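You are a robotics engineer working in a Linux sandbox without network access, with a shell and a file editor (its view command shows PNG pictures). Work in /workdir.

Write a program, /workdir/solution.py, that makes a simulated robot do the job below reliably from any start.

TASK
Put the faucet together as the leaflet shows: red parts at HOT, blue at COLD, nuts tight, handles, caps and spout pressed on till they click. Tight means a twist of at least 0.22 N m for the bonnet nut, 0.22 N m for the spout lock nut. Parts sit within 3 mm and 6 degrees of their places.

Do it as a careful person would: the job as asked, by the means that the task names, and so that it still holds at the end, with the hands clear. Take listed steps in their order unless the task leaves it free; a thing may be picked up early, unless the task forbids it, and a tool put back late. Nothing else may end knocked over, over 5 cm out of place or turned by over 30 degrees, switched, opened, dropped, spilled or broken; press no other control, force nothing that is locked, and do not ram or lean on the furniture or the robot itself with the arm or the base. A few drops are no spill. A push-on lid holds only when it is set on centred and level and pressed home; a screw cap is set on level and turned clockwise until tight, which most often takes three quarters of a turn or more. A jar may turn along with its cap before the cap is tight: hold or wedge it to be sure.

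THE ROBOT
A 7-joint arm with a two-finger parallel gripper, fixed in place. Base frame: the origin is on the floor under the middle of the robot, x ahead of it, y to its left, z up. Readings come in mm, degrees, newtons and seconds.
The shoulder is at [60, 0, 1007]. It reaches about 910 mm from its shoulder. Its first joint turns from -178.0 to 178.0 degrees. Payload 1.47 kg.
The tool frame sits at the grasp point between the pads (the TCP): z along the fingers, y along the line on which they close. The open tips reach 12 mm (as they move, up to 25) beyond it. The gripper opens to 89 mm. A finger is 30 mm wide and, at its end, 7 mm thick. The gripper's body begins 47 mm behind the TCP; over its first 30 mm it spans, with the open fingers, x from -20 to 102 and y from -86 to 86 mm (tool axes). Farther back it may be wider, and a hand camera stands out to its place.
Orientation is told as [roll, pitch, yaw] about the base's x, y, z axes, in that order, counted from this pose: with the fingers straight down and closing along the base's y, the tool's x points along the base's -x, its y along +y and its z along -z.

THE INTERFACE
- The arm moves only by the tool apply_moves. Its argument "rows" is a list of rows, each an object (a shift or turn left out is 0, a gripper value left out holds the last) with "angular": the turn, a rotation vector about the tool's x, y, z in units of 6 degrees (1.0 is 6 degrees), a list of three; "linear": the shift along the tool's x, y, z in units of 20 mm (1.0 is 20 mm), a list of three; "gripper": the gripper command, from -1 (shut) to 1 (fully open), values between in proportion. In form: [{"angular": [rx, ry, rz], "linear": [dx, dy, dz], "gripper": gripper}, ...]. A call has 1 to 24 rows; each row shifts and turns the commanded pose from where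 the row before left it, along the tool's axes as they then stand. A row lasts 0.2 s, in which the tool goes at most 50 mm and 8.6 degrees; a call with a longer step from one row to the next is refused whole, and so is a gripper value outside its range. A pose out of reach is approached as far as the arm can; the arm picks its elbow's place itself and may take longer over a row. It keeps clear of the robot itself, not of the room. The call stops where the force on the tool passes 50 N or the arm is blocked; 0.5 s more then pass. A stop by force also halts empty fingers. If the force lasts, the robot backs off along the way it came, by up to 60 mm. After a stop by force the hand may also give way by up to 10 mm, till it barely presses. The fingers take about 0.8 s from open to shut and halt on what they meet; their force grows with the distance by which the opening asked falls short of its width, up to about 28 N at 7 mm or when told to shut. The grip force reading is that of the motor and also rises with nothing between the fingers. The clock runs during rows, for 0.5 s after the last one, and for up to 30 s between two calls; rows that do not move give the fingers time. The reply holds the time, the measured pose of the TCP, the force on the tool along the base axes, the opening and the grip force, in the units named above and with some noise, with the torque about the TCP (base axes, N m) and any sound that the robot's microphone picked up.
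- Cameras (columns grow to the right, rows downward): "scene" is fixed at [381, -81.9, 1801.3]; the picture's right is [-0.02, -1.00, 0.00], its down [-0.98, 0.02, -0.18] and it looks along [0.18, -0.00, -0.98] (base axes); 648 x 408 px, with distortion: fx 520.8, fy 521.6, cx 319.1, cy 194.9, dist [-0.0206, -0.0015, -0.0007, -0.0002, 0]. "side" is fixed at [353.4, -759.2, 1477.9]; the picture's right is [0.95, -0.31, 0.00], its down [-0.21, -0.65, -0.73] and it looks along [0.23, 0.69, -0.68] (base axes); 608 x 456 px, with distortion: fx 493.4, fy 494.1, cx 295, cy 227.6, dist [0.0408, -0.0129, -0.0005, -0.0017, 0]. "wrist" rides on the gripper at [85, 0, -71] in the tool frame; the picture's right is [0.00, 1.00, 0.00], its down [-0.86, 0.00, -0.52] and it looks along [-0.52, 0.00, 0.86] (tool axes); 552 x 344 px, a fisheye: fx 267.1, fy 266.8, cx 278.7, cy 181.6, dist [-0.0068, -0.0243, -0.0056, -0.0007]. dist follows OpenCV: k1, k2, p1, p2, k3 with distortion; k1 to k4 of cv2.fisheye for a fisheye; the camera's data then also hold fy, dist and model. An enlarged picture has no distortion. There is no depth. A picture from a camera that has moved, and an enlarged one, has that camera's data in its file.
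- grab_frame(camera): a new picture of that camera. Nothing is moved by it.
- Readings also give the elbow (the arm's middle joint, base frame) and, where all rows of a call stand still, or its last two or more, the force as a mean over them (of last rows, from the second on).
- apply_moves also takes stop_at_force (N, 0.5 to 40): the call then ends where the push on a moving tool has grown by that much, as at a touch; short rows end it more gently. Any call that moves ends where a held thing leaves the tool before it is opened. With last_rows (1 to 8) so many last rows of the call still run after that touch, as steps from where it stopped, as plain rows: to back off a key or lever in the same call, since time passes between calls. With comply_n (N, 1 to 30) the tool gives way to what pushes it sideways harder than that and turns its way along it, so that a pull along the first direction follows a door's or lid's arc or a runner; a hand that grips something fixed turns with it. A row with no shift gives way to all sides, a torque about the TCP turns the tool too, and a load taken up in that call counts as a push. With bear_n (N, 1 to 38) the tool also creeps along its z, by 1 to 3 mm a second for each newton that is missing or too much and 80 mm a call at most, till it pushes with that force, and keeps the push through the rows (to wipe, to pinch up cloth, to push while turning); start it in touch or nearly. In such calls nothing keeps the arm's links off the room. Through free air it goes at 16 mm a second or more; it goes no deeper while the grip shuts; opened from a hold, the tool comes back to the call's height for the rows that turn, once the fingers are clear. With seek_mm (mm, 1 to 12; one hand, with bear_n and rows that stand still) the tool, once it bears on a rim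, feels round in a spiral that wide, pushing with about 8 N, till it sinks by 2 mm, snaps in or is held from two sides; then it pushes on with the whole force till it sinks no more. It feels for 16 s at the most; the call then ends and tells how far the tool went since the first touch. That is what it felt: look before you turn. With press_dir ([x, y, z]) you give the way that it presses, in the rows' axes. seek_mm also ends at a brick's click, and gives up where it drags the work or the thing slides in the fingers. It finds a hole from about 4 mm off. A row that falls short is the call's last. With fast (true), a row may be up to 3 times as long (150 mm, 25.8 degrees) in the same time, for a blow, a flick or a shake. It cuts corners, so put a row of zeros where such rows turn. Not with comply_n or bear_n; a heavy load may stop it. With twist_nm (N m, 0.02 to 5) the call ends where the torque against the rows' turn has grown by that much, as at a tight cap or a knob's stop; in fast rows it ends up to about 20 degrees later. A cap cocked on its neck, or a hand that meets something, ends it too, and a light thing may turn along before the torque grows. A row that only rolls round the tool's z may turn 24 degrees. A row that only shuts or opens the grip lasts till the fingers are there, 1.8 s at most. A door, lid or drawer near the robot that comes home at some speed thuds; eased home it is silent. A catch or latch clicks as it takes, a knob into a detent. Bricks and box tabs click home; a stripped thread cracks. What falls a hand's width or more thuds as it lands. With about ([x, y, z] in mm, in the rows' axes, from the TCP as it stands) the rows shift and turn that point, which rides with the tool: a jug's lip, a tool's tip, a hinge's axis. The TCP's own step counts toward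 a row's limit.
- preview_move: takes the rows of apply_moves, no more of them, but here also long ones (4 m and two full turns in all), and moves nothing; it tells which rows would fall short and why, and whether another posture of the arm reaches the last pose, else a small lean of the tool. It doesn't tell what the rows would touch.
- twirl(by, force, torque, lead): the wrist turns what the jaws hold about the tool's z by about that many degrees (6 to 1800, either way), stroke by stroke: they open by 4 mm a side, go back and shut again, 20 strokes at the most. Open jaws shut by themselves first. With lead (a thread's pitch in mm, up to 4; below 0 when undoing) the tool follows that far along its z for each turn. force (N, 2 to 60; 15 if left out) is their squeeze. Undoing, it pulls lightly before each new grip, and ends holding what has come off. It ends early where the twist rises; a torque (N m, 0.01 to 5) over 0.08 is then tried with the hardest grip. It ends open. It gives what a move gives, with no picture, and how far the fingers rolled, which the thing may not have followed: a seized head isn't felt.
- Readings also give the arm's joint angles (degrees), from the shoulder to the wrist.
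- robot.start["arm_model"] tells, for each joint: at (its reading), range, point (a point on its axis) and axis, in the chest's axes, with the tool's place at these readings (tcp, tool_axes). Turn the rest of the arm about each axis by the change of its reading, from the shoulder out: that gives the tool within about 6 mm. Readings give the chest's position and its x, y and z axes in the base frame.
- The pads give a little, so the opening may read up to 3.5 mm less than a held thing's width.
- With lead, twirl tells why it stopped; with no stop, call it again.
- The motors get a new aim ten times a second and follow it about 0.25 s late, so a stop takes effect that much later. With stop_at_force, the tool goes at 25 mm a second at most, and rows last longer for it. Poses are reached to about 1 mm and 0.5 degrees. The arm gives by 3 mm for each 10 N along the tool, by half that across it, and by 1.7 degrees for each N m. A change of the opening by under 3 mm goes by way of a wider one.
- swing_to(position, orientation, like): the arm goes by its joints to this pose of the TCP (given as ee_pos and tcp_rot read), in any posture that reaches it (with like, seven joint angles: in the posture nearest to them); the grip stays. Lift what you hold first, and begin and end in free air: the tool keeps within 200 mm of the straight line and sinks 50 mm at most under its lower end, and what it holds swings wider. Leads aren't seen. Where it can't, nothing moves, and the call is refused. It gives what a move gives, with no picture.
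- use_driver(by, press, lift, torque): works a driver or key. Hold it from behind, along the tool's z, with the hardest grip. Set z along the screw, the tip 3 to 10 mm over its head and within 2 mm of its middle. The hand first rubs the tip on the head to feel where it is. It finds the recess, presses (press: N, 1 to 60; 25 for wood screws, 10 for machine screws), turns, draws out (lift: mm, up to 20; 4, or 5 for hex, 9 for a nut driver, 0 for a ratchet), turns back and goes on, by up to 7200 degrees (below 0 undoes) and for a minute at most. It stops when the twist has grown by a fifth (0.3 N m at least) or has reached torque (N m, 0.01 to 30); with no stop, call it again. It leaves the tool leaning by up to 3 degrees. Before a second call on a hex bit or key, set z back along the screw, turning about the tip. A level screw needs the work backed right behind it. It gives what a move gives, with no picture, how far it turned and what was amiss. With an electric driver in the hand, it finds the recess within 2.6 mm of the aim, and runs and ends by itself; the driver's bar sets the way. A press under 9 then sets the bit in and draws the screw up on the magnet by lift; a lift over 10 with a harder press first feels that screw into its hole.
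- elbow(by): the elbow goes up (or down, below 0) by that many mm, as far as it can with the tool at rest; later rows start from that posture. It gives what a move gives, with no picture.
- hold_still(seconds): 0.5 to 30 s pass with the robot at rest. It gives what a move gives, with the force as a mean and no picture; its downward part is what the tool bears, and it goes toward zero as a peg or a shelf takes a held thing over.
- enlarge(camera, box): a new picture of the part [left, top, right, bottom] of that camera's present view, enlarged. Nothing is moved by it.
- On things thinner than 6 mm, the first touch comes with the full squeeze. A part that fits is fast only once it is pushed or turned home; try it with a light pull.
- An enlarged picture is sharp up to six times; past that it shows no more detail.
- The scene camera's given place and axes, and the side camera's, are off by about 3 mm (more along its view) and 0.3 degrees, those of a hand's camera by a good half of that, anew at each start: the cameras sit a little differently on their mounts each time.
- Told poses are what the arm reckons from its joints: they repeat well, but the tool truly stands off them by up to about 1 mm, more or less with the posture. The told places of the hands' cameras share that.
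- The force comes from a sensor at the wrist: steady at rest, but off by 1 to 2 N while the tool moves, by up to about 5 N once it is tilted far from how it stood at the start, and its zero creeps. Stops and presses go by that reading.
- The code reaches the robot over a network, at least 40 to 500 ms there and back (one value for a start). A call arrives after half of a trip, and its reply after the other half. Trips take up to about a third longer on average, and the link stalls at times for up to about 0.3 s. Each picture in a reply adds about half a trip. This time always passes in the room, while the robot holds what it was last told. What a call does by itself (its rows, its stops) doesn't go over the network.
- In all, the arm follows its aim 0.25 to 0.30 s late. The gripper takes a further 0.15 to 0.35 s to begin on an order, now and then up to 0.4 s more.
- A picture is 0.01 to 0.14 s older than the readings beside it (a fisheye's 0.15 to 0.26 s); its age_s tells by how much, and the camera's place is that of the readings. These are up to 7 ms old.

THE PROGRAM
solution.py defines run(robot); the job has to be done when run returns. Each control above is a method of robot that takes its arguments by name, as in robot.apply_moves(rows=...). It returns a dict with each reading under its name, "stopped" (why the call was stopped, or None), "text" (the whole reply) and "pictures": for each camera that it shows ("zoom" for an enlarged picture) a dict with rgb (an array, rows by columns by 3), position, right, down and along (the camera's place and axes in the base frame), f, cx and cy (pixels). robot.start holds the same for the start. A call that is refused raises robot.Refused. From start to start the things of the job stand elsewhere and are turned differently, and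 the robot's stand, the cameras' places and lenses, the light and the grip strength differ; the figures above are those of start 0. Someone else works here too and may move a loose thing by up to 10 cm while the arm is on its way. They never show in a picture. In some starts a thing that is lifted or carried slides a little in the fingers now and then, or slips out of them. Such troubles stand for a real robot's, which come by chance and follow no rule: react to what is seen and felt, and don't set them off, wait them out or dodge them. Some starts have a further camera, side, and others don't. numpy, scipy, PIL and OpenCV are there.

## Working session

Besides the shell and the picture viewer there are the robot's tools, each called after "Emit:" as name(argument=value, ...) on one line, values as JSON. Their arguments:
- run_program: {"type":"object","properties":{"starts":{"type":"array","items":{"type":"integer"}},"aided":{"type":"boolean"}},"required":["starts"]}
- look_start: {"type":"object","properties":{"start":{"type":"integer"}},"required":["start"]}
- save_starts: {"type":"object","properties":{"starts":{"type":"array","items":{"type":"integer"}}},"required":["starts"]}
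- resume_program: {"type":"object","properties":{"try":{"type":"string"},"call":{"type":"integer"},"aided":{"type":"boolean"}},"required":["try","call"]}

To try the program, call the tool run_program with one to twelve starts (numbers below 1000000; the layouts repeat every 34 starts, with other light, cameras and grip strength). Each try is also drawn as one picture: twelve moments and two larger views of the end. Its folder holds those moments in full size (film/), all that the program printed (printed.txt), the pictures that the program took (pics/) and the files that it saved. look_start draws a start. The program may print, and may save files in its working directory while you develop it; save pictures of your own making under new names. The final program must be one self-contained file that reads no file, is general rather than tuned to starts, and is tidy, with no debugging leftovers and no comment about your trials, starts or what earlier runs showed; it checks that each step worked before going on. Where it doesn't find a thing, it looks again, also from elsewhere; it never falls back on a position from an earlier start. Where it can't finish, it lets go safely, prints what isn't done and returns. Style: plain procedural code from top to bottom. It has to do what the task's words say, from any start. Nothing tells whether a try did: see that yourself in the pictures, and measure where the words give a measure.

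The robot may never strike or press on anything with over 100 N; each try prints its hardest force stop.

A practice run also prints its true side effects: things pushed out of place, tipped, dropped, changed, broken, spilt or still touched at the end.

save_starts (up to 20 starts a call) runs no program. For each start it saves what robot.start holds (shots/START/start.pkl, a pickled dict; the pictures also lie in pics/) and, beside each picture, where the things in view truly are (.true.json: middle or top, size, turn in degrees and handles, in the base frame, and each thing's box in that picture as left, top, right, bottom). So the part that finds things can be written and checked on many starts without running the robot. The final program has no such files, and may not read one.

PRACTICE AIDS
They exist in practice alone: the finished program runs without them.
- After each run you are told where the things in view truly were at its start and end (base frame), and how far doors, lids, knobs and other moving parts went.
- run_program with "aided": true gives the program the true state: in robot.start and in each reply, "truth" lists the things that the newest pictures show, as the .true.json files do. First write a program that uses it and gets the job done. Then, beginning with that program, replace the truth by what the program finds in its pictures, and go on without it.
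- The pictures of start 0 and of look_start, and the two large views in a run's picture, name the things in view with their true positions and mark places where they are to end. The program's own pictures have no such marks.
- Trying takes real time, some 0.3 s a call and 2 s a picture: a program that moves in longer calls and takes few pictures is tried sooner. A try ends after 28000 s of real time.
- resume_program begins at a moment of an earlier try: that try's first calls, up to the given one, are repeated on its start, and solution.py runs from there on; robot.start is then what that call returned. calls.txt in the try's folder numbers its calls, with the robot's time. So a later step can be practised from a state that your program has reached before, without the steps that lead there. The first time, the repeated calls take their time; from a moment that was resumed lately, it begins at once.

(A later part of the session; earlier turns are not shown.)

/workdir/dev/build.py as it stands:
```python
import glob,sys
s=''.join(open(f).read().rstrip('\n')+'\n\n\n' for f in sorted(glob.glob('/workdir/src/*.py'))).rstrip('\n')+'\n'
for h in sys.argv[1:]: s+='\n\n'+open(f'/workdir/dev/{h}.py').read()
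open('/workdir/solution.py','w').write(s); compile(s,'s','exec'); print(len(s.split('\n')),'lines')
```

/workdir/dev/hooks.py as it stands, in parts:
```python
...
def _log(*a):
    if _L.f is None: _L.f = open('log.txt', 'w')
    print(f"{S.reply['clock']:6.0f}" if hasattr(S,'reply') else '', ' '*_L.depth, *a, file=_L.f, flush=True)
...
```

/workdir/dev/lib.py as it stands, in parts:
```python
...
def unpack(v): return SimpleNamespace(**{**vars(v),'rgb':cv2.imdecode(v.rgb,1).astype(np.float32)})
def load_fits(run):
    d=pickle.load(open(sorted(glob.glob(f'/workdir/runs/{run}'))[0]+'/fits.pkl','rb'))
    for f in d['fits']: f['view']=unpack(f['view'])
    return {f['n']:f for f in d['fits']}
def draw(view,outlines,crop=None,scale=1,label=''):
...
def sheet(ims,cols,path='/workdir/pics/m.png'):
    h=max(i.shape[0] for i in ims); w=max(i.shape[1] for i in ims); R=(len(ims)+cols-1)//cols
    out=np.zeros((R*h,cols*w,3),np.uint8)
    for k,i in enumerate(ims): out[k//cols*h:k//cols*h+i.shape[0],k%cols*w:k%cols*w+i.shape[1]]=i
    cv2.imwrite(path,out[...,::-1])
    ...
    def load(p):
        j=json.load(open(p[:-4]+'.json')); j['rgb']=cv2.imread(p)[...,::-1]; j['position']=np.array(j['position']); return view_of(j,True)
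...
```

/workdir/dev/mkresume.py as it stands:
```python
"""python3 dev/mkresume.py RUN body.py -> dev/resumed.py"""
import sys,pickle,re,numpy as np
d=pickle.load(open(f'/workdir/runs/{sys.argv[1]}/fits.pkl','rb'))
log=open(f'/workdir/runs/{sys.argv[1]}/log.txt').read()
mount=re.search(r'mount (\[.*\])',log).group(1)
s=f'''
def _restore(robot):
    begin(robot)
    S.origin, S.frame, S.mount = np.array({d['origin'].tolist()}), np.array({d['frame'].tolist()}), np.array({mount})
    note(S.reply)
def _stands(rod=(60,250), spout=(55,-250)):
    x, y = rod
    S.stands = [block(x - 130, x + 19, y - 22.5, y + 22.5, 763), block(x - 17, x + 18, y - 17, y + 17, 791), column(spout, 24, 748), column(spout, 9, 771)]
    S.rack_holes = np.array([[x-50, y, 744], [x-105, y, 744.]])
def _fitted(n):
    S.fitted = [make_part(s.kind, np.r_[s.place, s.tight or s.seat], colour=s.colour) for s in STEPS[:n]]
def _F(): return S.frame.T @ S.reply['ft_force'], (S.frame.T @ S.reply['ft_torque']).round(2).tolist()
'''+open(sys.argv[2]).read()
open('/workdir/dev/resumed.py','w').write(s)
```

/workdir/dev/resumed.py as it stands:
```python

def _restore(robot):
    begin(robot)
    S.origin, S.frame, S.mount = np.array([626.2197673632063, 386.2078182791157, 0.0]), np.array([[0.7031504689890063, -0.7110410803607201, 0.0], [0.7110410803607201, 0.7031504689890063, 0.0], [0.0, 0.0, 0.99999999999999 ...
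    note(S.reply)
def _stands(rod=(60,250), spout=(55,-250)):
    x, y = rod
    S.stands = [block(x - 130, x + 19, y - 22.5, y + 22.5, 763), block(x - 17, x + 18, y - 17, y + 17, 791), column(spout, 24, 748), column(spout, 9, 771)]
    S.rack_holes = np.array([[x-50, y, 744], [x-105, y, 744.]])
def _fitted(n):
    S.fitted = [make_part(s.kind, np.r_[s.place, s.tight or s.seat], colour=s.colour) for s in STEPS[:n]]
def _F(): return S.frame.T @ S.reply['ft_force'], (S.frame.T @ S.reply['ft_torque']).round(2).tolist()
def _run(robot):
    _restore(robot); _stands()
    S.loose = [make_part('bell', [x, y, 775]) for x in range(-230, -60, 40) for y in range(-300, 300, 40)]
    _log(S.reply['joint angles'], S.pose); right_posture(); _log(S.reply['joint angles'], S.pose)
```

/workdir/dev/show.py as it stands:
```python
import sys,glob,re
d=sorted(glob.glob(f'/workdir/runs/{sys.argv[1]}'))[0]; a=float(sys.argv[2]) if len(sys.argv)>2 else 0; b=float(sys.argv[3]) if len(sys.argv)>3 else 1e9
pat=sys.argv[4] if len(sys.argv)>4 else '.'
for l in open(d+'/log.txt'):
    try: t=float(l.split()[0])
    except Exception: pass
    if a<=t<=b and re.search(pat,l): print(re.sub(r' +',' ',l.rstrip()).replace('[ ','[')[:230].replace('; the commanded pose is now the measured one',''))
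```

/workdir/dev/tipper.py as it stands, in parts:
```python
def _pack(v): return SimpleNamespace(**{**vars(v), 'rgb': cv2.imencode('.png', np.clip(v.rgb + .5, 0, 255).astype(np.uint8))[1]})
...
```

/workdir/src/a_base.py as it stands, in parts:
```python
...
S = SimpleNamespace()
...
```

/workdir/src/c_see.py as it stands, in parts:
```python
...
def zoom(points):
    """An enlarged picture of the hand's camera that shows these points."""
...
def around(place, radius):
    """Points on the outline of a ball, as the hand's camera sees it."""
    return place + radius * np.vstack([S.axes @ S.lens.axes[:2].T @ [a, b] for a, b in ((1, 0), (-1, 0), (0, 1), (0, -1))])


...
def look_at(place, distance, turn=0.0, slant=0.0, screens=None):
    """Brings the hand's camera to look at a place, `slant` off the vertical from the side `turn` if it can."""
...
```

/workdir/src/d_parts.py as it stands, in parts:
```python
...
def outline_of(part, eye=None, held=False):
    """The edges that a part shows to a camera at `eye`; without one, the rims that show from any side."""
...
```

View /workdir/pics/m.png

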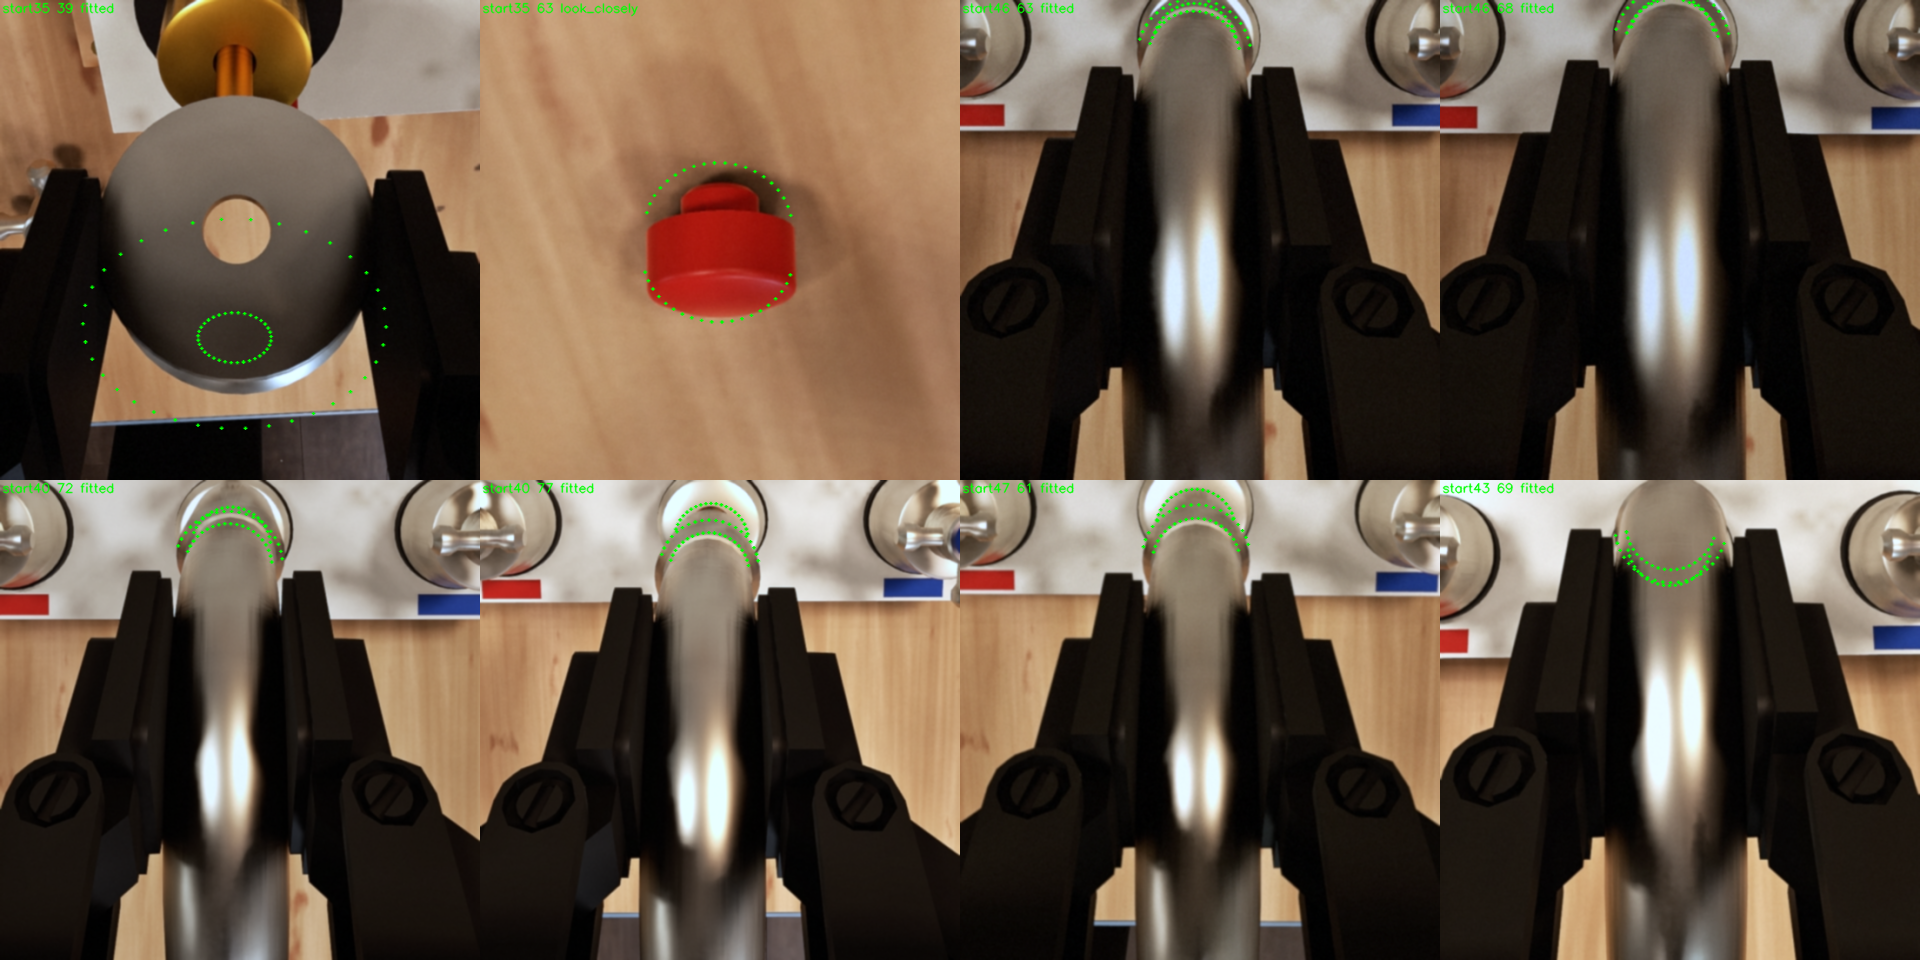

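```bash
cd /workdir; for s in 34 47 43 44 45 46 39; do echo "## $s"; python3 dev/show.py 031_start$s | awk '/STEP spout/{f=1} f' | grep -v "STEP\|look_closely\|swing\|swung\|picked" | head -$([ $s = 46 ] && echo 13 || echo 16) | grep -v "fit.*share 0.[0-3]" | cut -c1-120 | sed 's/ rot \[.*\] share/ sh/'; done
```

```text
## 34
 1112 pick spout [55.4 -250.1 748. ] pose [38.9 -250. 865.9 -0.3 24. ] side 0 slack 14
 1132 ease left -0.9 push [-0.5 -0.2 -2. ]
 1142 fit 65 fitted spout at [2.9 0.5 871.8] d [0.4 -0.1 0.2] sh 0.90 n 60
 1145 settle miss [-0.1 0.2 0.7 0.2 0.2] pose [-15.3 -0.1 978.1 -0. 23. ]
 1149 lower 4 gap -0.8 F [0.3 0.2 -1.9] xy [-0.6 -0.4]
 1151 lower 11 gap -1.1 F [-1.7 0.6 3.3] xy [-0.1 -0.4]
 1152 ~ ['heard: snap'] F [2.1 0.7 -2.7] open 20.7 pose [-14.2 -0.3 944.6 0. 22.8]
 1152 lower 3 gap -2.1 F [2.1 0.7 -2.7] xy [0.6 0. ] click
 1159 fit 66 seen_on_mate spout at [0.1 -0.2 827.5] d [0.1 -0.2 -0.5] sh 0.78 n 120
 1163 END real 1100 calls 282 fitted 17
## 47
 887 pick spout [54.5 -249.8 748. ] pose [38.1 -249.7 865.9 -0.5 24. ] side 0 slack 14
 906 ease left 0.2 push [0. 0. -2.6]
 916 fit 61 fitted spout at [0.4 0.2 871.6] d [0.4 0. 0. ] sh 0.85 n 60
 918 settle miss [-0.1 0. 1.2 0.1 -0.2] pose [-15.8 -0. 978. 0.1 23.7]
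 922 lower 4 gap -0.2 F [0.6 0.3 -2.1] xy [0.6 -0.6]
 923 ~ ['heard: snap'] F [3.1 1.1 2.6] open 20.9 pose [-15.1 0.2 945.1 0.3 24.1]
 923 lower 11 gap -1.3 F [3.1 1.1 2.6] xy [1.5 -0.3] click
 924 lower 3 gap -1.3 F [3.3 0.8 -2. ] xy [1.5 -0.1] click
 931 fit 62 seen_on_mate spout at [0.1 -0.3 827.3] d [0.1 -0.3 -0.7] sh 0.82 n 148
 934 END real 941 calls 276 fitted 17
## 43
 928 pick spout [55. -249.9 748. ] pose [24.9 -249.3 872.8 -0.1 42. ] side 0 slack 14
 946 ease left 0.4 push [-0.4 0.2 -2.6]
 957 fit 69 fitted spout at [-1.6 0.6 872.2] d [-1.4 -0.1 -0.8] sh 0.45 n 60
 961 settle miss [0.2 -0.1 0.3 -0.2 0.1] pose [-30.2 0.5 984.4 -0.1 42.3]
 964 lower 4 gap -1.3 F [-0.6 -0.1 -1.4] xy [0.2 0. ]
 966 lower 11 gap -1.6 F [-1.8 0.3 3.5] xy [0.6 -0.1]
 968 ~ ['heard: snap'] F [0.4 0. 0.1] open 20.9 pose [-29.7 1.3 950.2 -0.3 42.9]
 968 lower 3 gap -2.3 F [0.4 0. 0.1] xy [1.7 0.4] click
 973 fit 74 seen_on_mate spout at [0.5 0.3 826.6] d [0.5 0.3 -1.4] sh 0.96 n 112
 976 END real 1064 calls 310 fitted 17
## 44
 964 pick spout [55.6 -249.9 748. ] pose [39.1 -249.2 865.9 -0.4 24. ] side 0 slack 14
 982 ease left -0.2 push [-0.2 -0.1 -2.6]
 992 fit 62 fitted spout at [-0.2 -0.1 872.4] d [0.3 -0.2 -0. ] sh 0.88 n 60
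 994 settle miss [0. 0.3 3.2 0.3 -0.1] pose [-16.2 0.2 977.8 0.4 23.4]
 998 lower 4 gap -0.3 F [-0.2 1.6 -1.6] xy [0.3 0.4]
 999 ~ ['heard: snap'] F [-1.5 3.7 4.4] open 20.9 pose [-15.6 1.5 944.8 0.8 23.5]
 999 lower 11 gap -1.5 F [-1.5 3.7 4.4] xy [0.8 0.9] click
 1001 lower 3 gap -1.5 F [0.6 2.2 -1.7] xy [0.7 1.2] click
 1007 fit 63 seen_on_mate spout at [-0.1 0.1 827.5] d [-0.1 0.1 -0.5] sh 0.86 n 144
 1011 END real 999 calls 298 fitted 17
## 45
 923 pick spout [55.6 -250. 748. ] pose [39.1 -251.1 865.9 -0.3 24. ] side 0 slack 14
 942 ease left 0.2 push [-0.1 -0.2 -2.9]
 952 fit 62 fitted spout at [-0.2 -0.5 872.2] d [-0.3 0.2 -0. ] sh 0.88 n 60
 954 settle miss [-0. -0.3 2.8 0.3 0.1] pose [-16.2 -1.1 977.7 0.2 23.3]
 958 lower 4 gap -0.8 F [-1.1 -0.1 -2.6] xy [0.4 -0.7]
 959 lower 11 gap -1.1 F [-2.8 -0.1 3.4] xy [1.2 -0.3]
 960 ~ ['heard: snap'] F [-0.5 -0.6 -2.5] open 20.7 pose [-16. -1.2 943.9 0.4 23.5]
 960 lower 3 gap -2.2 F [-0.5 -0.6 -2.5] xy [0.6 -0.3] click
 967 fit 63 seen_on_mate spout at [0.3 -0.1 827.6] d [0.3 -0.1 -0.4] sh 0.84 n 148
 970 END real 941 calls 303 fitted 17
## 46
 930 pick spout [55.3 -249.6 748. ] pose [34.5 -249.2 868.7 -0. 30. ] side 0 slack 14
 948 ease left 0.1 push [-0.4 -0.1 -2.9]
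 958 fit 58 fitted spout at [-1.2 -0.2 870.8] d [-0.6 -0.2 -0.8] sh 0.53 n 59
 958 fit 59 fitted spout at [-1.3 -0.1 874.8] d [-0.2 -0.3 -0.5] sh 0.58 n 59
 958 fit 60 fitted spout at [-1.1 -0.2 872.8] d [-0. -0.2 -0.4] sh 0.53 n 59
 958 fit 61 fitted spout at [-1.1 -0.2 870.8] d [0. -0.2 -0.4] sh 0.51 n 59
 958 fit 62 fitted spout at [-1. -0.2 868.9] d [0.1 -0.2 -0.5] sh 0.51 n 59
 960 settle miss [0. 0. 3.4 0.1 0. ] pose [-22.5 0.3 979.5 -0.2 31.3]
 961 lower 4 gap 28.8 F [0.1 0.2 -0.9] xy [-0.1 -0.2]
 964 lower 11 gap 28.9 F [0.2 -0.5 1.1] xy [1.4 -0.3]
 966 lower 3 gap 29.0 F [0. -0.1 -0.7] xy [-0.2 -0.1]
 972 ease left -32.8 push [-1.2 0.6 14.3]
 974 lower 3 gap 28.8 F [-0.8 0.2 1.6] xy [4.7 -0.4]
## 39
 994 pick spout [55.8 -249.7 748. ] pose [35. -250.9 868.7 0.1 30. ] side 0 slack 14
 1018 ease left 0.4 push [-0.3 0.3 -2.4]
 1029 fit 69 fitted spout at [-0. 0.7 872.6] d [0. -0.4 0.2] sh 0.85 n 60
 1031 settle miss [0.2 0.1 2.5 0. 0. ] pose [-19.6 -1.5 980.5 -0.1 29.4]
 1035 lower 4 gap -0.7 F [-0.1 -0.7 -0.8] xy [0.1 0.2]
 1037 lower 11 gap -1.1 F [-1.3 -0.4 4.7] xy [0.5 0.1]
 1039 ~ ['heard: snap'] F [2.9 -0.8 -0.7] open 20.8 pose [-19.1 -1.2 946.8 -0.1 29.5]
 1039 lower 3 gap -2.1 F [2.9 -0.8 -0.7] xy [0.8 0.1] click
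 1046 fit 70 seen_on_mate spout at [0.6 0.1 826.7] d [0.6 0.1 -1.3] sh 0.89 n 114
 1050 END real 988 calls 272 fitted 17
```

```bash
cd /workdir; python3 dev/show.py 031_start35 681 760 | grep -v survey | cut -c1-170 | head -24;  ctx(){ grep -n '!!' runs/$1/log.txt | head -$2 | tail -$3 | cut -d: -f1 | while read n; do sed -n "$((n-$4)),$((n+1))p" runs/$1/log.txt | sed 's/  */ /g; s/\[ /[/g; s/; the commanded pose is now the measured one//; s/ rot \[.*\] share/ sh/' | cut -c1-150; echo ..; done; }; echo "## 37"; ctx 031_start37 4 4 8
```

```text
 681 fit 39 fitted bell at [-2.9 101.3 873.7] d [0.6 -0.2 0.3] rot [0.1 0.1 0. ] share 0.24 n 70
 681 fit 40 fitted bell at [-4.1 101.2 863.8] d [-0.6 -0.1 0.2] rot [-0. -0.7 0. ] share 0.46 n 70
 681 fit 41 fitted bell at [-1.7 100.8 863.8] d [0.2 0.2 0.3] rot [-0. -0.4 -0. ] share 0.30 n 70
 681 fit 42 fitted bell at [-0.4 100.8 865.9] d [-0.1 0.1 0.2] rot [0.1 -0.3 0. ] share 0.31 n 70
 681 fit 43 fitted bell at [1.2 101.2 876.7] d [-0.2 -0.4 -0.3] rot [-0.1 0.8 -0. ] share 0.43 n 70
 681 !! install Trouble the bell has shifted in the fingers | pose [-3.1 101.3 912.2 -4.4 -0.5] open 43.5
 689 lower 3 gap 20.8 F [0.1 -0.3 -0.1] xy [-160.7 30.9]
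 705 == STEP bell at HOT real 627 calls 165
 705 pick bell [-187.6 37.6 740. ] pose [-187.5 37.8 777.6 -15. 0. ] side 0 slack 14
 710 fit 44 look_closely bell at [-187.4 37.6 740. ] d [0.2 0. 0. ] rot [0. 0. 0.] share 1.00 n 72
 717 picked open 43.5 grip 27.4 held [0.4 0.2 37.1] j [21.1, 23.7, 8.0, 120.4, -5.4, 36.2, 3.6]
 725 fit 45 fitted bell at [0.2 102.1 874.1] d [-0.5 -0. 0.2] rot [-0.1 0. -0. ] share 0.93 n 70
 727 settle miss [0.1 -0.3 3.2 0.1 0. ] pose [0.2 101.8 873.8 -5.8 -0. ]
 731 lower 4 gap -0.1 F [-0.2 -0.2 0.3] xy [0.4 101.3]
 734 fit 46 seen_on_mate bell at [0.3 100.9 806.1] d [0.3 -0.7 0.1] rot [0. 0. 0.] share 0.91 n 54
 734 == STEP bell at COLD real 657 calls 177
 734 pick bell [-192. -191.5 740. ] pose [-189.3 -192.8 780.4 -30. -12. ] side 0 slack 14
 738 fit 47 look_closely bell at [-192.4 -192. 740. ] d [-0.4 0.4 0. ] rot [0. 0. 0.] share 0.99 n 72
 744 picked open 44.8 grip 27.9 held [5.4 0.2 40.6] j [6.8, 48.7, 1.6, 74.5, -2.7, 68.5, -5.4]
 754 fit 48 fitted bell at [2. -103.8 873.2] d [-1.9 0.1 0.1] rot [-0.1 0.1 0. ] share 0.97 n 72
 756 settle miss [0.1 0.3 3.5 -0.1 0.1] pose [-2.7 -97.4 877. 119.9 -11.9]
 760 lower 4 gap 0.4 F [0. -0.3 0.1] xy [0.4 -100.9]
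## 37
 191 lower 11 gap 13.5 F [2.4 -1.1 0.1] xy [1.5 -101.7] 
 192 lower 3 gap 13.7 F [2.5 -1.6 0.2] xy [1.5 -101.8] 
 199 ease left -17.1 push [-0.8 0.8 14.5]
 201 lower 3 gap 13.2 F [0.5 -0.4 0.7] xy [1.5 -101.7] 
 218 ~ ['the tool went since the first touch: [-0.6, -0.3, -0.1]'] F [-1. 0.1 6.5] open 52.5 pose [2.6 -101.7 835.7 -23.5 1.6]
 220 lower 3 gap 13.3 F [2.6 -1.2 -0.2] xy [1.1 -101.7] 
 223 lower 16 gap 12.9 F [2.3 -1.3 0.3] xy [1.2 -101.8] 
 225 lower 3 gap 13.1 F [2.5 -1.6 0.1] xy [1.2 -101.8] 
 226 !! install Trouble the ring did not go on | pose [1.7 -101.5 860.9 -23.8 -1. ] open 52.5
 236 lower 3 gap 9.0 F [-0.4 0.1 0. ] xy [-204.9 -11.1] 
..
 390 settle miss [-0. 0. 1.1 -0.1 -0.1] pose [-1. 102.2 875.2 -8.6 1.1]
 392 lower 4 gap 0.0 F [0.4 0.4 -0.2] xy [-0.5 102.3] 
 457 ~ ['fingers rolled: 900.0', 'strokes: 6'] F [0.8 0.3 -0.5] open 52.5 pose [-0.9 102.4 842.6 171.2 0.7]
 496 ~ ['fingers rolled: 192.0', 'strokes: 4', 'stopped: the twist at the wrist rose to the torque asked for'] F [0.8 0.4 -0.5] open 52.5 pose [-0.6 1
 499 fit 34 seen_on_mate bonnet nut at [-0.5 101.8 812. ] d [-0.5 0.2 -0. ] sh 0.86 n 50
 499 == STEP bonnet nut at COLD real 517 calls 200
 499 pick bonnet nut [-201.1 -93.1 740. ] pose [-200.8 -92.6 769.7 -30. 0. ] side 0 slack 14
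 502 fit 35 look_closely bonnet nut at [-202.2 -90.8 740. ] d [-0.1 0.3 0. ] sh 1.00 n 72
 508 !! take Trouble the bonnet nut is not in the fingers | pose [-201.2 -90. 769.1 -30.1 -0.2] open 0.0
 528 survey [('rod', [62, 249, 744], 0.0), ('spout', [55, -250, 748], 0.0), ('collar', [-121, -39, 740], 0.98), ('lock nut', [-98, 82, 740], 0.97), ('
..
 938 lower 3 gap 10.1 F [0.3 -0.7 0.3] xy [2.1 -102.3] 
 942 lower 16 gap 9.7 F [0.1 -0.8 0.8] xy [3.7 -102.3] 
 943 lower 3 gap 9.1 F [0.4 -0.6 0.2] xy [2.2 -101.7] 
 946 fit 51 fitted bell at [-0.1 -101.8 873.4] d [-0.2 -0.2 0.1] sh 0.32 n 72
 946 fit 52 fitted bell at [5.5 -105.3 876. ] d [-0.2 0.4 0.2] sh 0.44 n 72
 946 fit 53 fitted bell at [-6.8 -98.8 873.4] d [0.5 -0. -0. ] sh 0.38 n 72
 946 fit 54 fitted bell at [4. -104. 875.8] d [-0.5 0. -0. ] sh 0.46 n 72
 946 fit 55 fitted bell at [-6.3 -99.5 872.4] d [-0.3 0.4 0.3] sh 0.36 n 72
 946 !! install Trouble the bell has shifted in the fingers | pose [1.3 -102.6 911.9 -26. -1.3] open 44.8
 959 lower 3 gap -5.6 F [0.4 -0.6 -1.1] xy [-115.5 50.8] 
..
 1152 ease left -3.3 push [-3.7 1.9 11.1]
 1153 lower 3 gap -0.7 F [-0.1 -1. 0.6] xy [-0.1 -101.4] click
 1156 fit 83 seen_on_mate cap at [-0.1 -101.8 866.8] d [-0.1 -0.2 -0.2] sh 1.00 n 40
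 1156 == STEP rod in its hole real 1239 calls 390
 1156 pick rod [61.5 249.3 744. ] pose [61.5 249.9 872.5 -0. 0. ] side 0 slack 14
 1159 fit 84 look_closely rod at [61.5 249.3 744. ] d [-0.1 -0. 0. ] sh 0.93 n 58
 1165 picked open 14.7 grip 26.8 held [-1.4 0.5 128.5] j [38.7, 39.0, 17.9, 79.3, -12.8, 63.3, 13.4]
 1175 ~ ['stopped in row 3: the held thing left the tool'] F [-0.4 -0.9 -0.5] open 0.0 pose [-45.1 49.7 937.5 -15.6 0.2]
 1175 !! install Trouble the arm was stopped on its way | pose [-45.1 49.7 937.5 -15.6 0.2] open 0.0
 1178 ~ ['heard: thud'] F [-0. -0.8 -0.2] open 25.9 pose [-44.7 49.1 937.9 -15.6 0.2]
..
```

```bash
cd /workdir; python3 dev/show.py 031_start37 100 226 'pick|fit|settle|lower 4' | cut -c1-130 | sed 's/ d \[.*\] rot/ rot/'; python3 dev/show.py 031_start37 880 946 'pick|fit|settle|lower 4' | cut -c1-130| sed 's/ d \[.*\] rot/ rot/'; grep survey runs/031_start35/log.txt | grep -o "('cap', [^)]*)" | head -6;  cat > /tmp/a.py <<'E'
exec(open('/workdir/dev/lib.py').read())
ims=[]
F=load_fits('031_start37'); last=None
for n,f in F.items():
    if f['who']=='fitted' and f['part'].kind in('ring','bell') and f['tcp'][1]<-90 and (last is None or not np.allclose(last,f['tcp'])):
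        last=f['tcp']; v=f['view']; p=f['part']
        ims.append(draw(v,[outline_of(p,v.eye,True)],scale=380/max(v.rgb.shape),label=f'{n} {f["share"]:.2f}'))
sheet(ims[:10],5)
E
python3 /tmp/a.py
```

```text
 101 fit 9 look_closely ring at [-116.8 -326.8 740. ] rot [0. 0. 0.] share 0.83 n 76
 109 picked open 53.6 grip 26.7 held [1. 0.6 22.7] j [-4.1, 56.5, 2.1, 65.4, -2.0, 58.1, -2.0]
 118 fit 10 fitted ring at [-1.7 -100. 833.7] rot [0. 0.9 -0. ] share 0.93 n 76
 121 settle miss [-0.3 -0.2 0.4 0.5 0.1] pose [0.8 -101.3 847. -23.3 -0.9]
 123 lower 4 gap 17.2 F [0.5 -0.4 0.3] xy [1.2 -101.7]
 151 fit 11 fitted ring at [-0.5 -101.6 835.6] rot [0. -0.2 -0. ] share 0.61 n 76
 151 fit 12 fitted ring at [-1.5 -100.4 839.8] rot [0. -2.1 -0. ] share 0.63 n 76
 151 fit 13 fitted ring at [-2.1 -100.4 838.5] rot [0. -0.8 0. ] share 0.67 n 76
 151 fit 14 fitted ring at [-1. -100.8 840.2] rot [-0. -1.3 -0. ] share 0.57 n 76
 151 fit 15 fitted ring at [-0.8 -101. 839.6] rot [-0. -1. 0.] share 0.67 n 76
 153 settle miss [-0.2 -0.1 3. -0.1 0.1] pose [1.7 -101.6 847.4 -23.3 -0.7]
 154 lower 4 gap 27.7 F [0.2 -0.4 -0.4] xy [0.6 -101.7]
 183 fit 16 fitted ring at [-0.6 -101.1 835.8] rot [-0. -0.4 -0. ] share 0.65 n 75
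 183 fit 17 fitted ring at [-1.8 -100.2 839.1] rot [0. -1.3 0. ] share 0.63 n 75
 183 fit 18 fitted ring at [-2.1 -100. 835.9] rot [0. 1. -0.] share 0.63 n 75
 183 fit 19 fitted ring at [-1.7 -100.2 836.2] rot [-0. -1.5 0. ] share 0.60 n 75
 183 fit 20 fitted ring at [-1.6 -100.2 838.3] rot [0. 1. -0.] share 0.57 n 75
 186 settle miss [0. -0.2 1.7 0.2 0.1] pose [2.2 -102. 847.9 -23.3 -0.4]
 188 lower 4 gap 17.4 F [2.9 -1.4 -1.6] xy [1.8 -101.5]
 885 fit 47 fitted bell at [-0.2 101.7 874.1] rot [-0.1 0.4 -0. ] share 0.88 n 72
 889 settle miss [-0. -0.3 1.5 -0.3 0.4] pose [0.4 102.7 874.5 -3.9 -0.4]
 892 lower 4 gap -0.5 F [0.2 -0.5 0.1] xy [0.6 101.7]
 895 fit 48 seen_on_mate bell at [0.4 101.9 804.9] rot [0. 0. 0.] share 0.96 n 54
 895 pick bell [-215.4 -181.7 740. ] pose [-214.9 -181.2 777.6 -45. 0. ] side 0 slack 14
 899 fit 49 look_closely bell at [-216.2 -180.8 740. ] rot [0. 0. 0.] share 1.00 n 72
 905 picked open 44.8 grip 26.7 held [-0.1 0.6 37.9] j [2.6, 23.9, -2.8, 119.6, 2.2, 36.7, -2.0]
 912 fit 50 fitted bell at [-0.8 -100.8 874.1] rot [-0.1 0.9 0. ] share 0.94 n 72
 914 settle miss [0. -0.1 2.9 0.1 0.1] pose [1. -101.9 874.9 -25.9 -0.7]
 916 lower 4 gap 26.1 F [0.2 -0.4 -1. ] xy [0.7 -101.8]
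 946 fit 51 fitted bell at [-0.1 -101.8 873.4] rot [0. 1.1 0. ] share 0.32 n 72
 946 fit 52 fitted bell at [5.5 -105.3 876. ] rot [0. -0.8 -0. ] share 0.44 n 72
 946 fit 53 fitted bell at [-6.8 -98.8 873.4] rot [0. -1. 0.] share 0.38 n 72
 946 fit 54 fitted bell at [4. -104. 875.8] rot [0.1 -0.5 0. ] share 0.46 n 72
 946 fit 55 fitted bell at [-6.3 -99.5 872.4] rot [0.1 -0.3 0. ] share 0.36 n 72
('cap', [-120, -100, 740], 0.97)
('cap', [-135, 97, 740], 0.96)
('cap', [-120, -100, 740], 0.97)
('cap', [-131, 84, 740], 0.93)
('cap', [-120, -100, 740], 0.98)
('cap', [-130, 83, 740], 0.95)
```

View /workdir/pics/m.png

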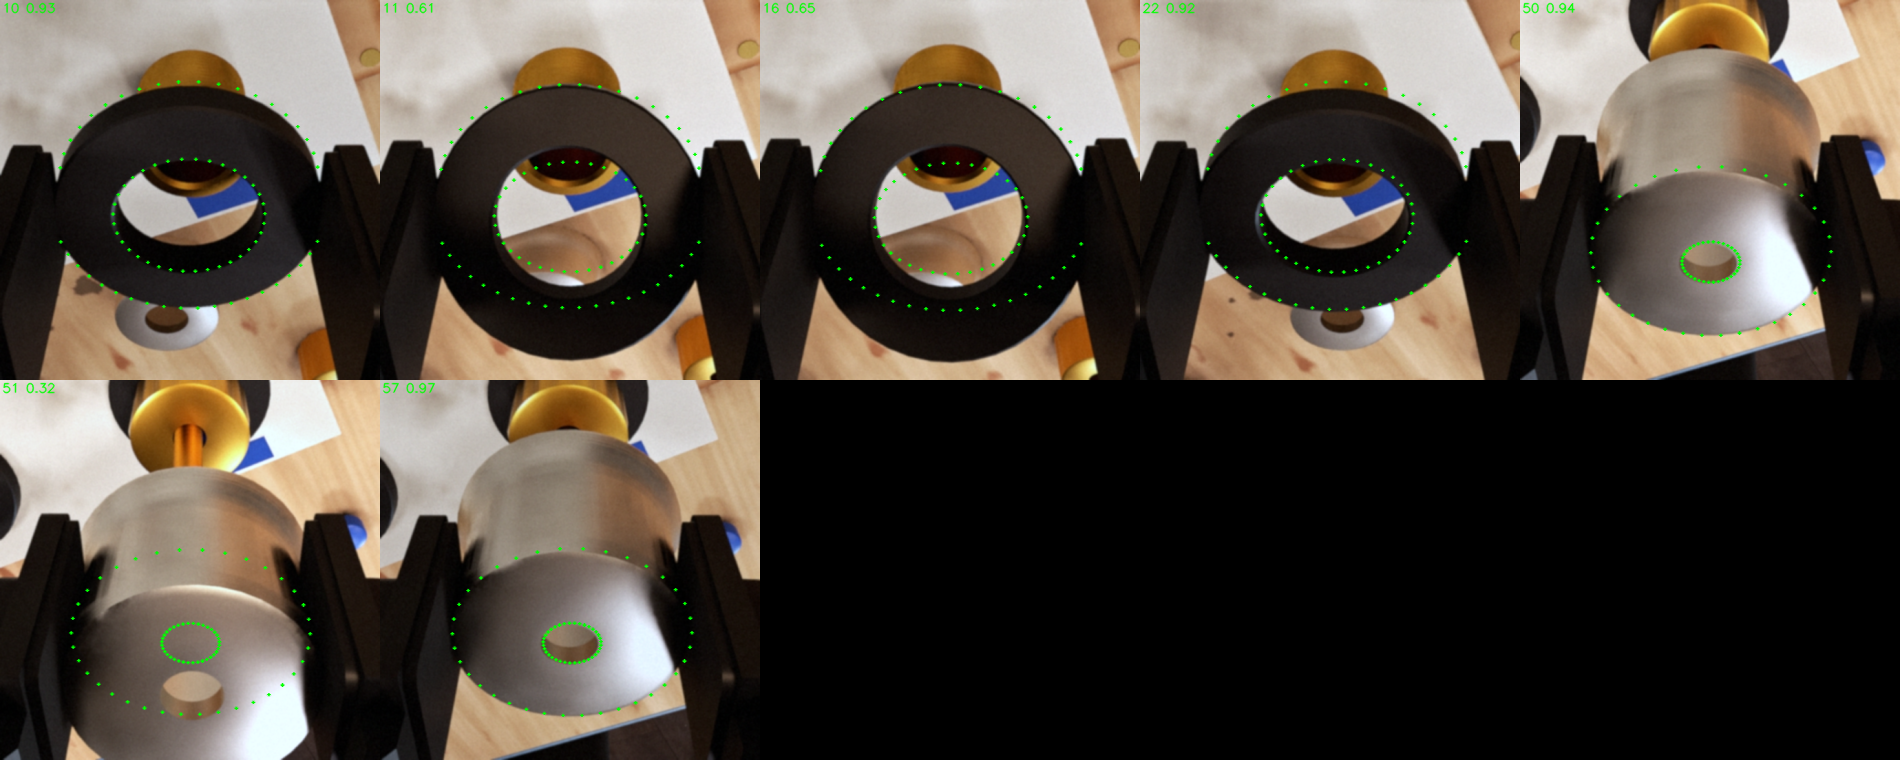

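```bash
cd /workdir; cat > /tmp/a.py <<'E'
import glob,re
for f in sorted(glob.glob('/workdir/runs/0[1-3]*/log.txt')):
    pick=None; first=False
    for l in open(f):
        l=re.sub(r' +',' ',l).replace('[ ','[')
        if ' pick ' in l: pick=l.split('pose')[0].strip(); first=True
        if 'picked' in l: tp=l.split()[0]
        if 'left the tool' in l: print(f[14:-8],'SLIP',pick,'picked',tp,'at',l.split()[0],l.split('pose [')[-1].strip())
        m=re.search(r'fit \d+ (fitted|measure_hold) ([a-z ]+) at \[(.*?)\] d \[(.*?)\] rot \[(.*?)\] share (\S+)',l)
        if m and first and f[14:17]>='025':
            first=False; d=list(map(float,m[4].split()))
            if float(m[6])<0.72 or abs(d[2])>1.2 or abs(d[0])>2.2: print(f[14:-8],'   hold',m[2],d,m[5],m[6])
E
python3 /tmp/a.py
```

```text
019_start0 SLIP 211 pick bonnet nut [-181.7 115.1 740. ] picked 194 at 224 -180.7 114.4 824. 0. -0.1]
019_start13 SLIP 784 pick bell [-216.1 -164.3 740. ] picked 798 at 800 -79.9 -122.9 908.3 -18.6 0.2]
020_start13 SLIP 315 pick bonnet nut [-200.7 -89. 740. ] picked 326 at 328 -112.1 -91.4 793.2 -26.2 -0.2]
020_start13 SLIP 344 pick bonnet nut [-165.3 -63.1 740. ] picked 356 at 359 -87. -94.8 815.6 -28.6 0.3]
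020_start13 SLIP 730 pick bell [-23.3 189.4 740. ] picked 742 at 744 1.4 163.2 860.3 71.5 0.1]
020_start13 SLIP 878 pick handle [-133.8 -159.8 740. ] picked 890 at 893 -56.4 -95.5 881.9 -48.4 0.4]
025_start1    hold cartridge [-2.5, -1.1, 0.9] 0. -1. 0. 0.87
025_start1    hold bell [-2.4, 0.3, 0.5] -0. 0.1 -0.  1.00
025_start11    hold rod [6.0, -0.2, 0.5] 0. 3.5 -0.  0.71
025_start4    hold lock nut [0.1, -0.3, -0.2] -0. -0.7 -0.  0.67
025_start9 SLIP 77 pick ring [-207.5 -1.4 740. ] picked 86 at 88 -208.1 -1. 777.6 -90.2 -22. ]
025_start9    hold ring [-0.3, -0.1, 0.3] 0. 2.2 -0.  0.42
025_start9    hold bonnet nut [-0.0, -1.5, 0.2] 0. -0.3 0.  0.67
031_start35    hold ring [-0.5, 0.1, -1.4] -0.1 -0.8 0.  0.79
031_start35    hold bell [0.6, -0.2, 0.3] 0.1 0.1 0.  0.24
031_start37    hold bonnet nut [0.5, -0.2, 1.6] 0. -1.1 -0.  0.85
031_start37    hold lock nut [-1.2, -0.3, 0.3] 0. 0.1 0.  0.71
031_start37    hold handle [-0.4, 0.5, 0.8] -0.4 1. 0.  0.71
031_start37 SLIP 1156 pick rod [61.5 249.3 744. ] picked 1165 at 1175 -45.1 49.7 937.5 -15.6 0.2]
031_start39    hold cartridge [0.7, -0.5, 0.1] 0. 0.9 0.  0.66
031_start40    hold cartridge [3.6, -0.2, -0.8] 0. 3.1 0.  0.40
031_start40    hold lock nut [-0.4, 0.6, -0.2] 0. -0.4 -0.  0.64
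031_start40    hold spout [-1.8, -0.2, -0.8] -0.2 -1.4 0.  0.59
031_start43    hold cartridge [4.5, -0.5, -1.7] 0.2 2.1 -0.  0.81
031_start43    hold lock nut [0.2, 0.4, -0.1] 0.1 -0.2 -0.  0.71
031_start43    hold handle [1.4, 1.0, 0.7] -0.1 -1.4 0.  0.58
031_start43    hold spout [-1.4, -0.1, -0.8] -0.1 -0.5 -0.  0.45
031_start45 SLIP 99 pick ring [-99.6 -262.6 740. ] picked 109 at 114 -144.4 -228.1 798.1 -25.6 0. ]
031_start46    hold spout [-0.6, -0.2, -0.8] -0.1 -1.3 -0.  0.53
031_start47    hold lock nut [0.4, -0.3, 0.4] -0.1 -0.2 -0.  0.70
```

```bash
cd /workdir; wc -l runs/028_start12/calls.txt; grep -n "zoom\|enlarge" runs/028_start12/calls.txt | tail -3; cat > /tmp/b.py <<'E'
def _run(robot):
    _restore(robot); _stands(); S.balance = np.ones(3); shots = []
    for name, x, y, r in (('bell',-181,219,45),('nut180',-190,259,35),('spout',-150,195,95),('handle',-12,182,42),('cap',-162,82,25),('nut',-161,31,35),('collar',-122,-28,42),('cap180',-170,-42,25),('cartridge',-82,-161,48),('rod',-119,-210,80),('bell',-146,-198,45),('handle',-155,-234,42)):
        for turn in ((-100, 0, 100) if len(shots) % 2 == 0 else (100, 0, -100)):
            at = np.array([x, y, 755.])
            try: look_at(at, 190 + r / 2, turn, 30); shots.append((name, at, _pack(zoom(around(at, r))))); _log(name, S.pose, S.reply['joint angles'])
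            except Trouble as e: _log(e)
    _pickle.dump(dict(shots=shots), open('close.pkl', 'wb'))
E
python3 dev/mkresume.py 028_start12 /tmp/b.py 2>&1 | tail -1 || true; python3 dev/mkresume.py 027_start12 /tmp/b.py 2>&1 | tail -1;  python3 dev/mkresume.py 026_start12 /tmp/b.py 2>&1 | tail -1; head -5 dev/resumed.py | cut -c1-250; python3 dev/build.py hooks tiplib resumed; grep -c . runs/026_start12/calls.txt runs/027_start12/calls.txt; grep deck runs/02[5678]_start12/log.txt | cut -c1-200
```

```text
175 runs/028_start12/calls.txt
169:169 377.9 s enlarge
171:171 380.7 s enlarge
173:173 383.6 s enlarge
AttributeError: 'NoneType' object has no attribute 'group'
AttributeError: 'NoneType' object has no attribute 'group'

def _restore(robot):
    begin(robot)
    S.origin, S.frame, S.mount = np.array([627.3117545763473, 384.9026508823815, 0.0]), np.array([[0.7071772130561925, -0.7070363423007875, 0.0], [0.7070363423007875, 0.7071772130561924, 0.0], [0.0, 0.0, 1.0]]), np.array([-1.2, -2.53, -0.74, -0.11, 0
    note(S.reply)
1527 lines
runs/026_start12/calls.txt:137
runs/027_start12/calls.txt:130
runs/025_start12/log.txt:    19  deck [627.3 385.    0. ] 45.0 shoulder [-673.5  128.6 1007. ] mount [-1.13, -2.39, -0.79, -0.09, 0.04, 0.07]
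runs/026_start12/log.txt:    19  deck [627.3 384.9   0. ] 45.0 shoulder [-673.5  128.9 1007. ] mount [-1.2, -2.53, -0.74, -0.11, 0.06, 0.05]
```

Emit:
resume_program(try="028_start12", call=175)

```text
start 12: the program ran to its end; ended at 541 s after 74 calls; force stops 0; side effects: none; picture: runs/032_start12/film.png
truly, at the start (base frame, mm): base ring middle [391.0, 452.0, 744.0], turned 123.0 degrees; base ring middle [495.0, 197.0, 744.0], turned -134.0 degrees; base ring middle [722.0, 46.0, 744.0], turned -147.0 degrees; red cartridge middle [410.0, 576.0, 771.0], turned 89.0 degrees; tall trim bell middle [318.0, 399.0, 757.0], turned -67.0 degrees; blue cartridge middle [430.0, 404.0, 771.0], turned 51.0 degrees; tall trim bell middle [606.0, 184.0, 757.0], turned 144.0 degrees; low spout collar middle [578.0, 273.0, 751.0], turned -56.0 degrees; lift rod middle [491.0, 605.0, 805.0], turned -45.0 degrees; bonnet nut middle [417.0, 328.0, 751.0], turned 169.0 degrees; cross handle middle [490.0, 508.0, 753.0], turned 21.0 degrees; red index cap middle [476.0, 379.0, 747.0], turned 145.0 degrees; bonnet nut middle [555.0, 132.0, 751.0], turned -93.0 degrees; cross handle middle [680.0, 122.0, 753.0], turned -24.0 degrees; blue index cap middle [629.0, 241.0, 747.0], turned -60.0 degrees; spout lock nut middle [525.0, 326.0, 746.0], turned 70.0 degrees
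truly, at the end (base frame, mm): base ring middle [339.0, 485.0, 744.0], turned 89.0 degrees; base ring middle [495.0, 197.0, 744.0], turned -134.0 degrees; base ring middle [722.0, 46.0, 744.0], turned -147.0 degrees; red cartridge middle [410.0, 576.0, 771.0], turned 89.0 degrees; tall trim bell middle [359.0, 406.0, 764.0], turned 19.0 degrees; blue cartridge middle [680.0, 199.0, 749.0], turned 160.0 degrees; tall trim bell middle [662.0, 141.0, 763.0], turned 176.0 degrees; low spout collar middle [535.0, 281.0, 763.0], turned -171.0 degrees; lift rod middle [491.0, 605.0, 805.0], turned -51.0 degrees; bonnet nut middle [314.0, 433.0, 751.0], turned 76.0 degrees; cross handle middle [490.0, 508.0, 753.0], turned 21.0 degrees; red index cap middle [455.0, 328.0, 747.0], turned 145.0 degrees; bonnet nut middle [489.0, 293.0, 757.0], turned -2.0 degrees; cross handle middle [683.0, 109.0, 753.0], turned -14.0 degrees; blue index cap middle [537.0, 235.0, 747.0], turned -105.0 degrees; spout lock nut middle [525.0, 326.0, 746.0], turned 70.0 degrees
```

```bash
cd /workdir; tail -4 runs/032*/log.txt | cut -c1-200; cat > /tmp/a.py <<'E'
exec(open('/workdir/dev/lib.py').read())
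d=pickle.load(open(glob.glob('/workdir/runs/032*/close.pkl')[0],'rb'))
sheet([draw(unpack(s[2]),[],scale=210/max(unpack(s[2]).rgb.shape),label=f'{k} {s[0]}') for k,s in enumerate(d['shots'])],9)
E
python3 /tmp/a.py
```

```text
   530  handle [-153.4 -226.1  887.4   65.3  -11.9] [8.4, 34.2, 8.1, 83.8, -18.5, 62.0, -86.5]
   535  handle [-147.3 -237.2  887.4  -35.   -12.1] [12.3, 53.7, -4.5, 48.1, 3.2, 90.4, -1.1]
   540  handle [-159.1 -241.4  887.3 -134.8  -12.1] [19.6, 37.1, -19.9, 80.8, 26.4, 65.7, 82.1]
   540  END real 207 calls 38 fitted 0
```

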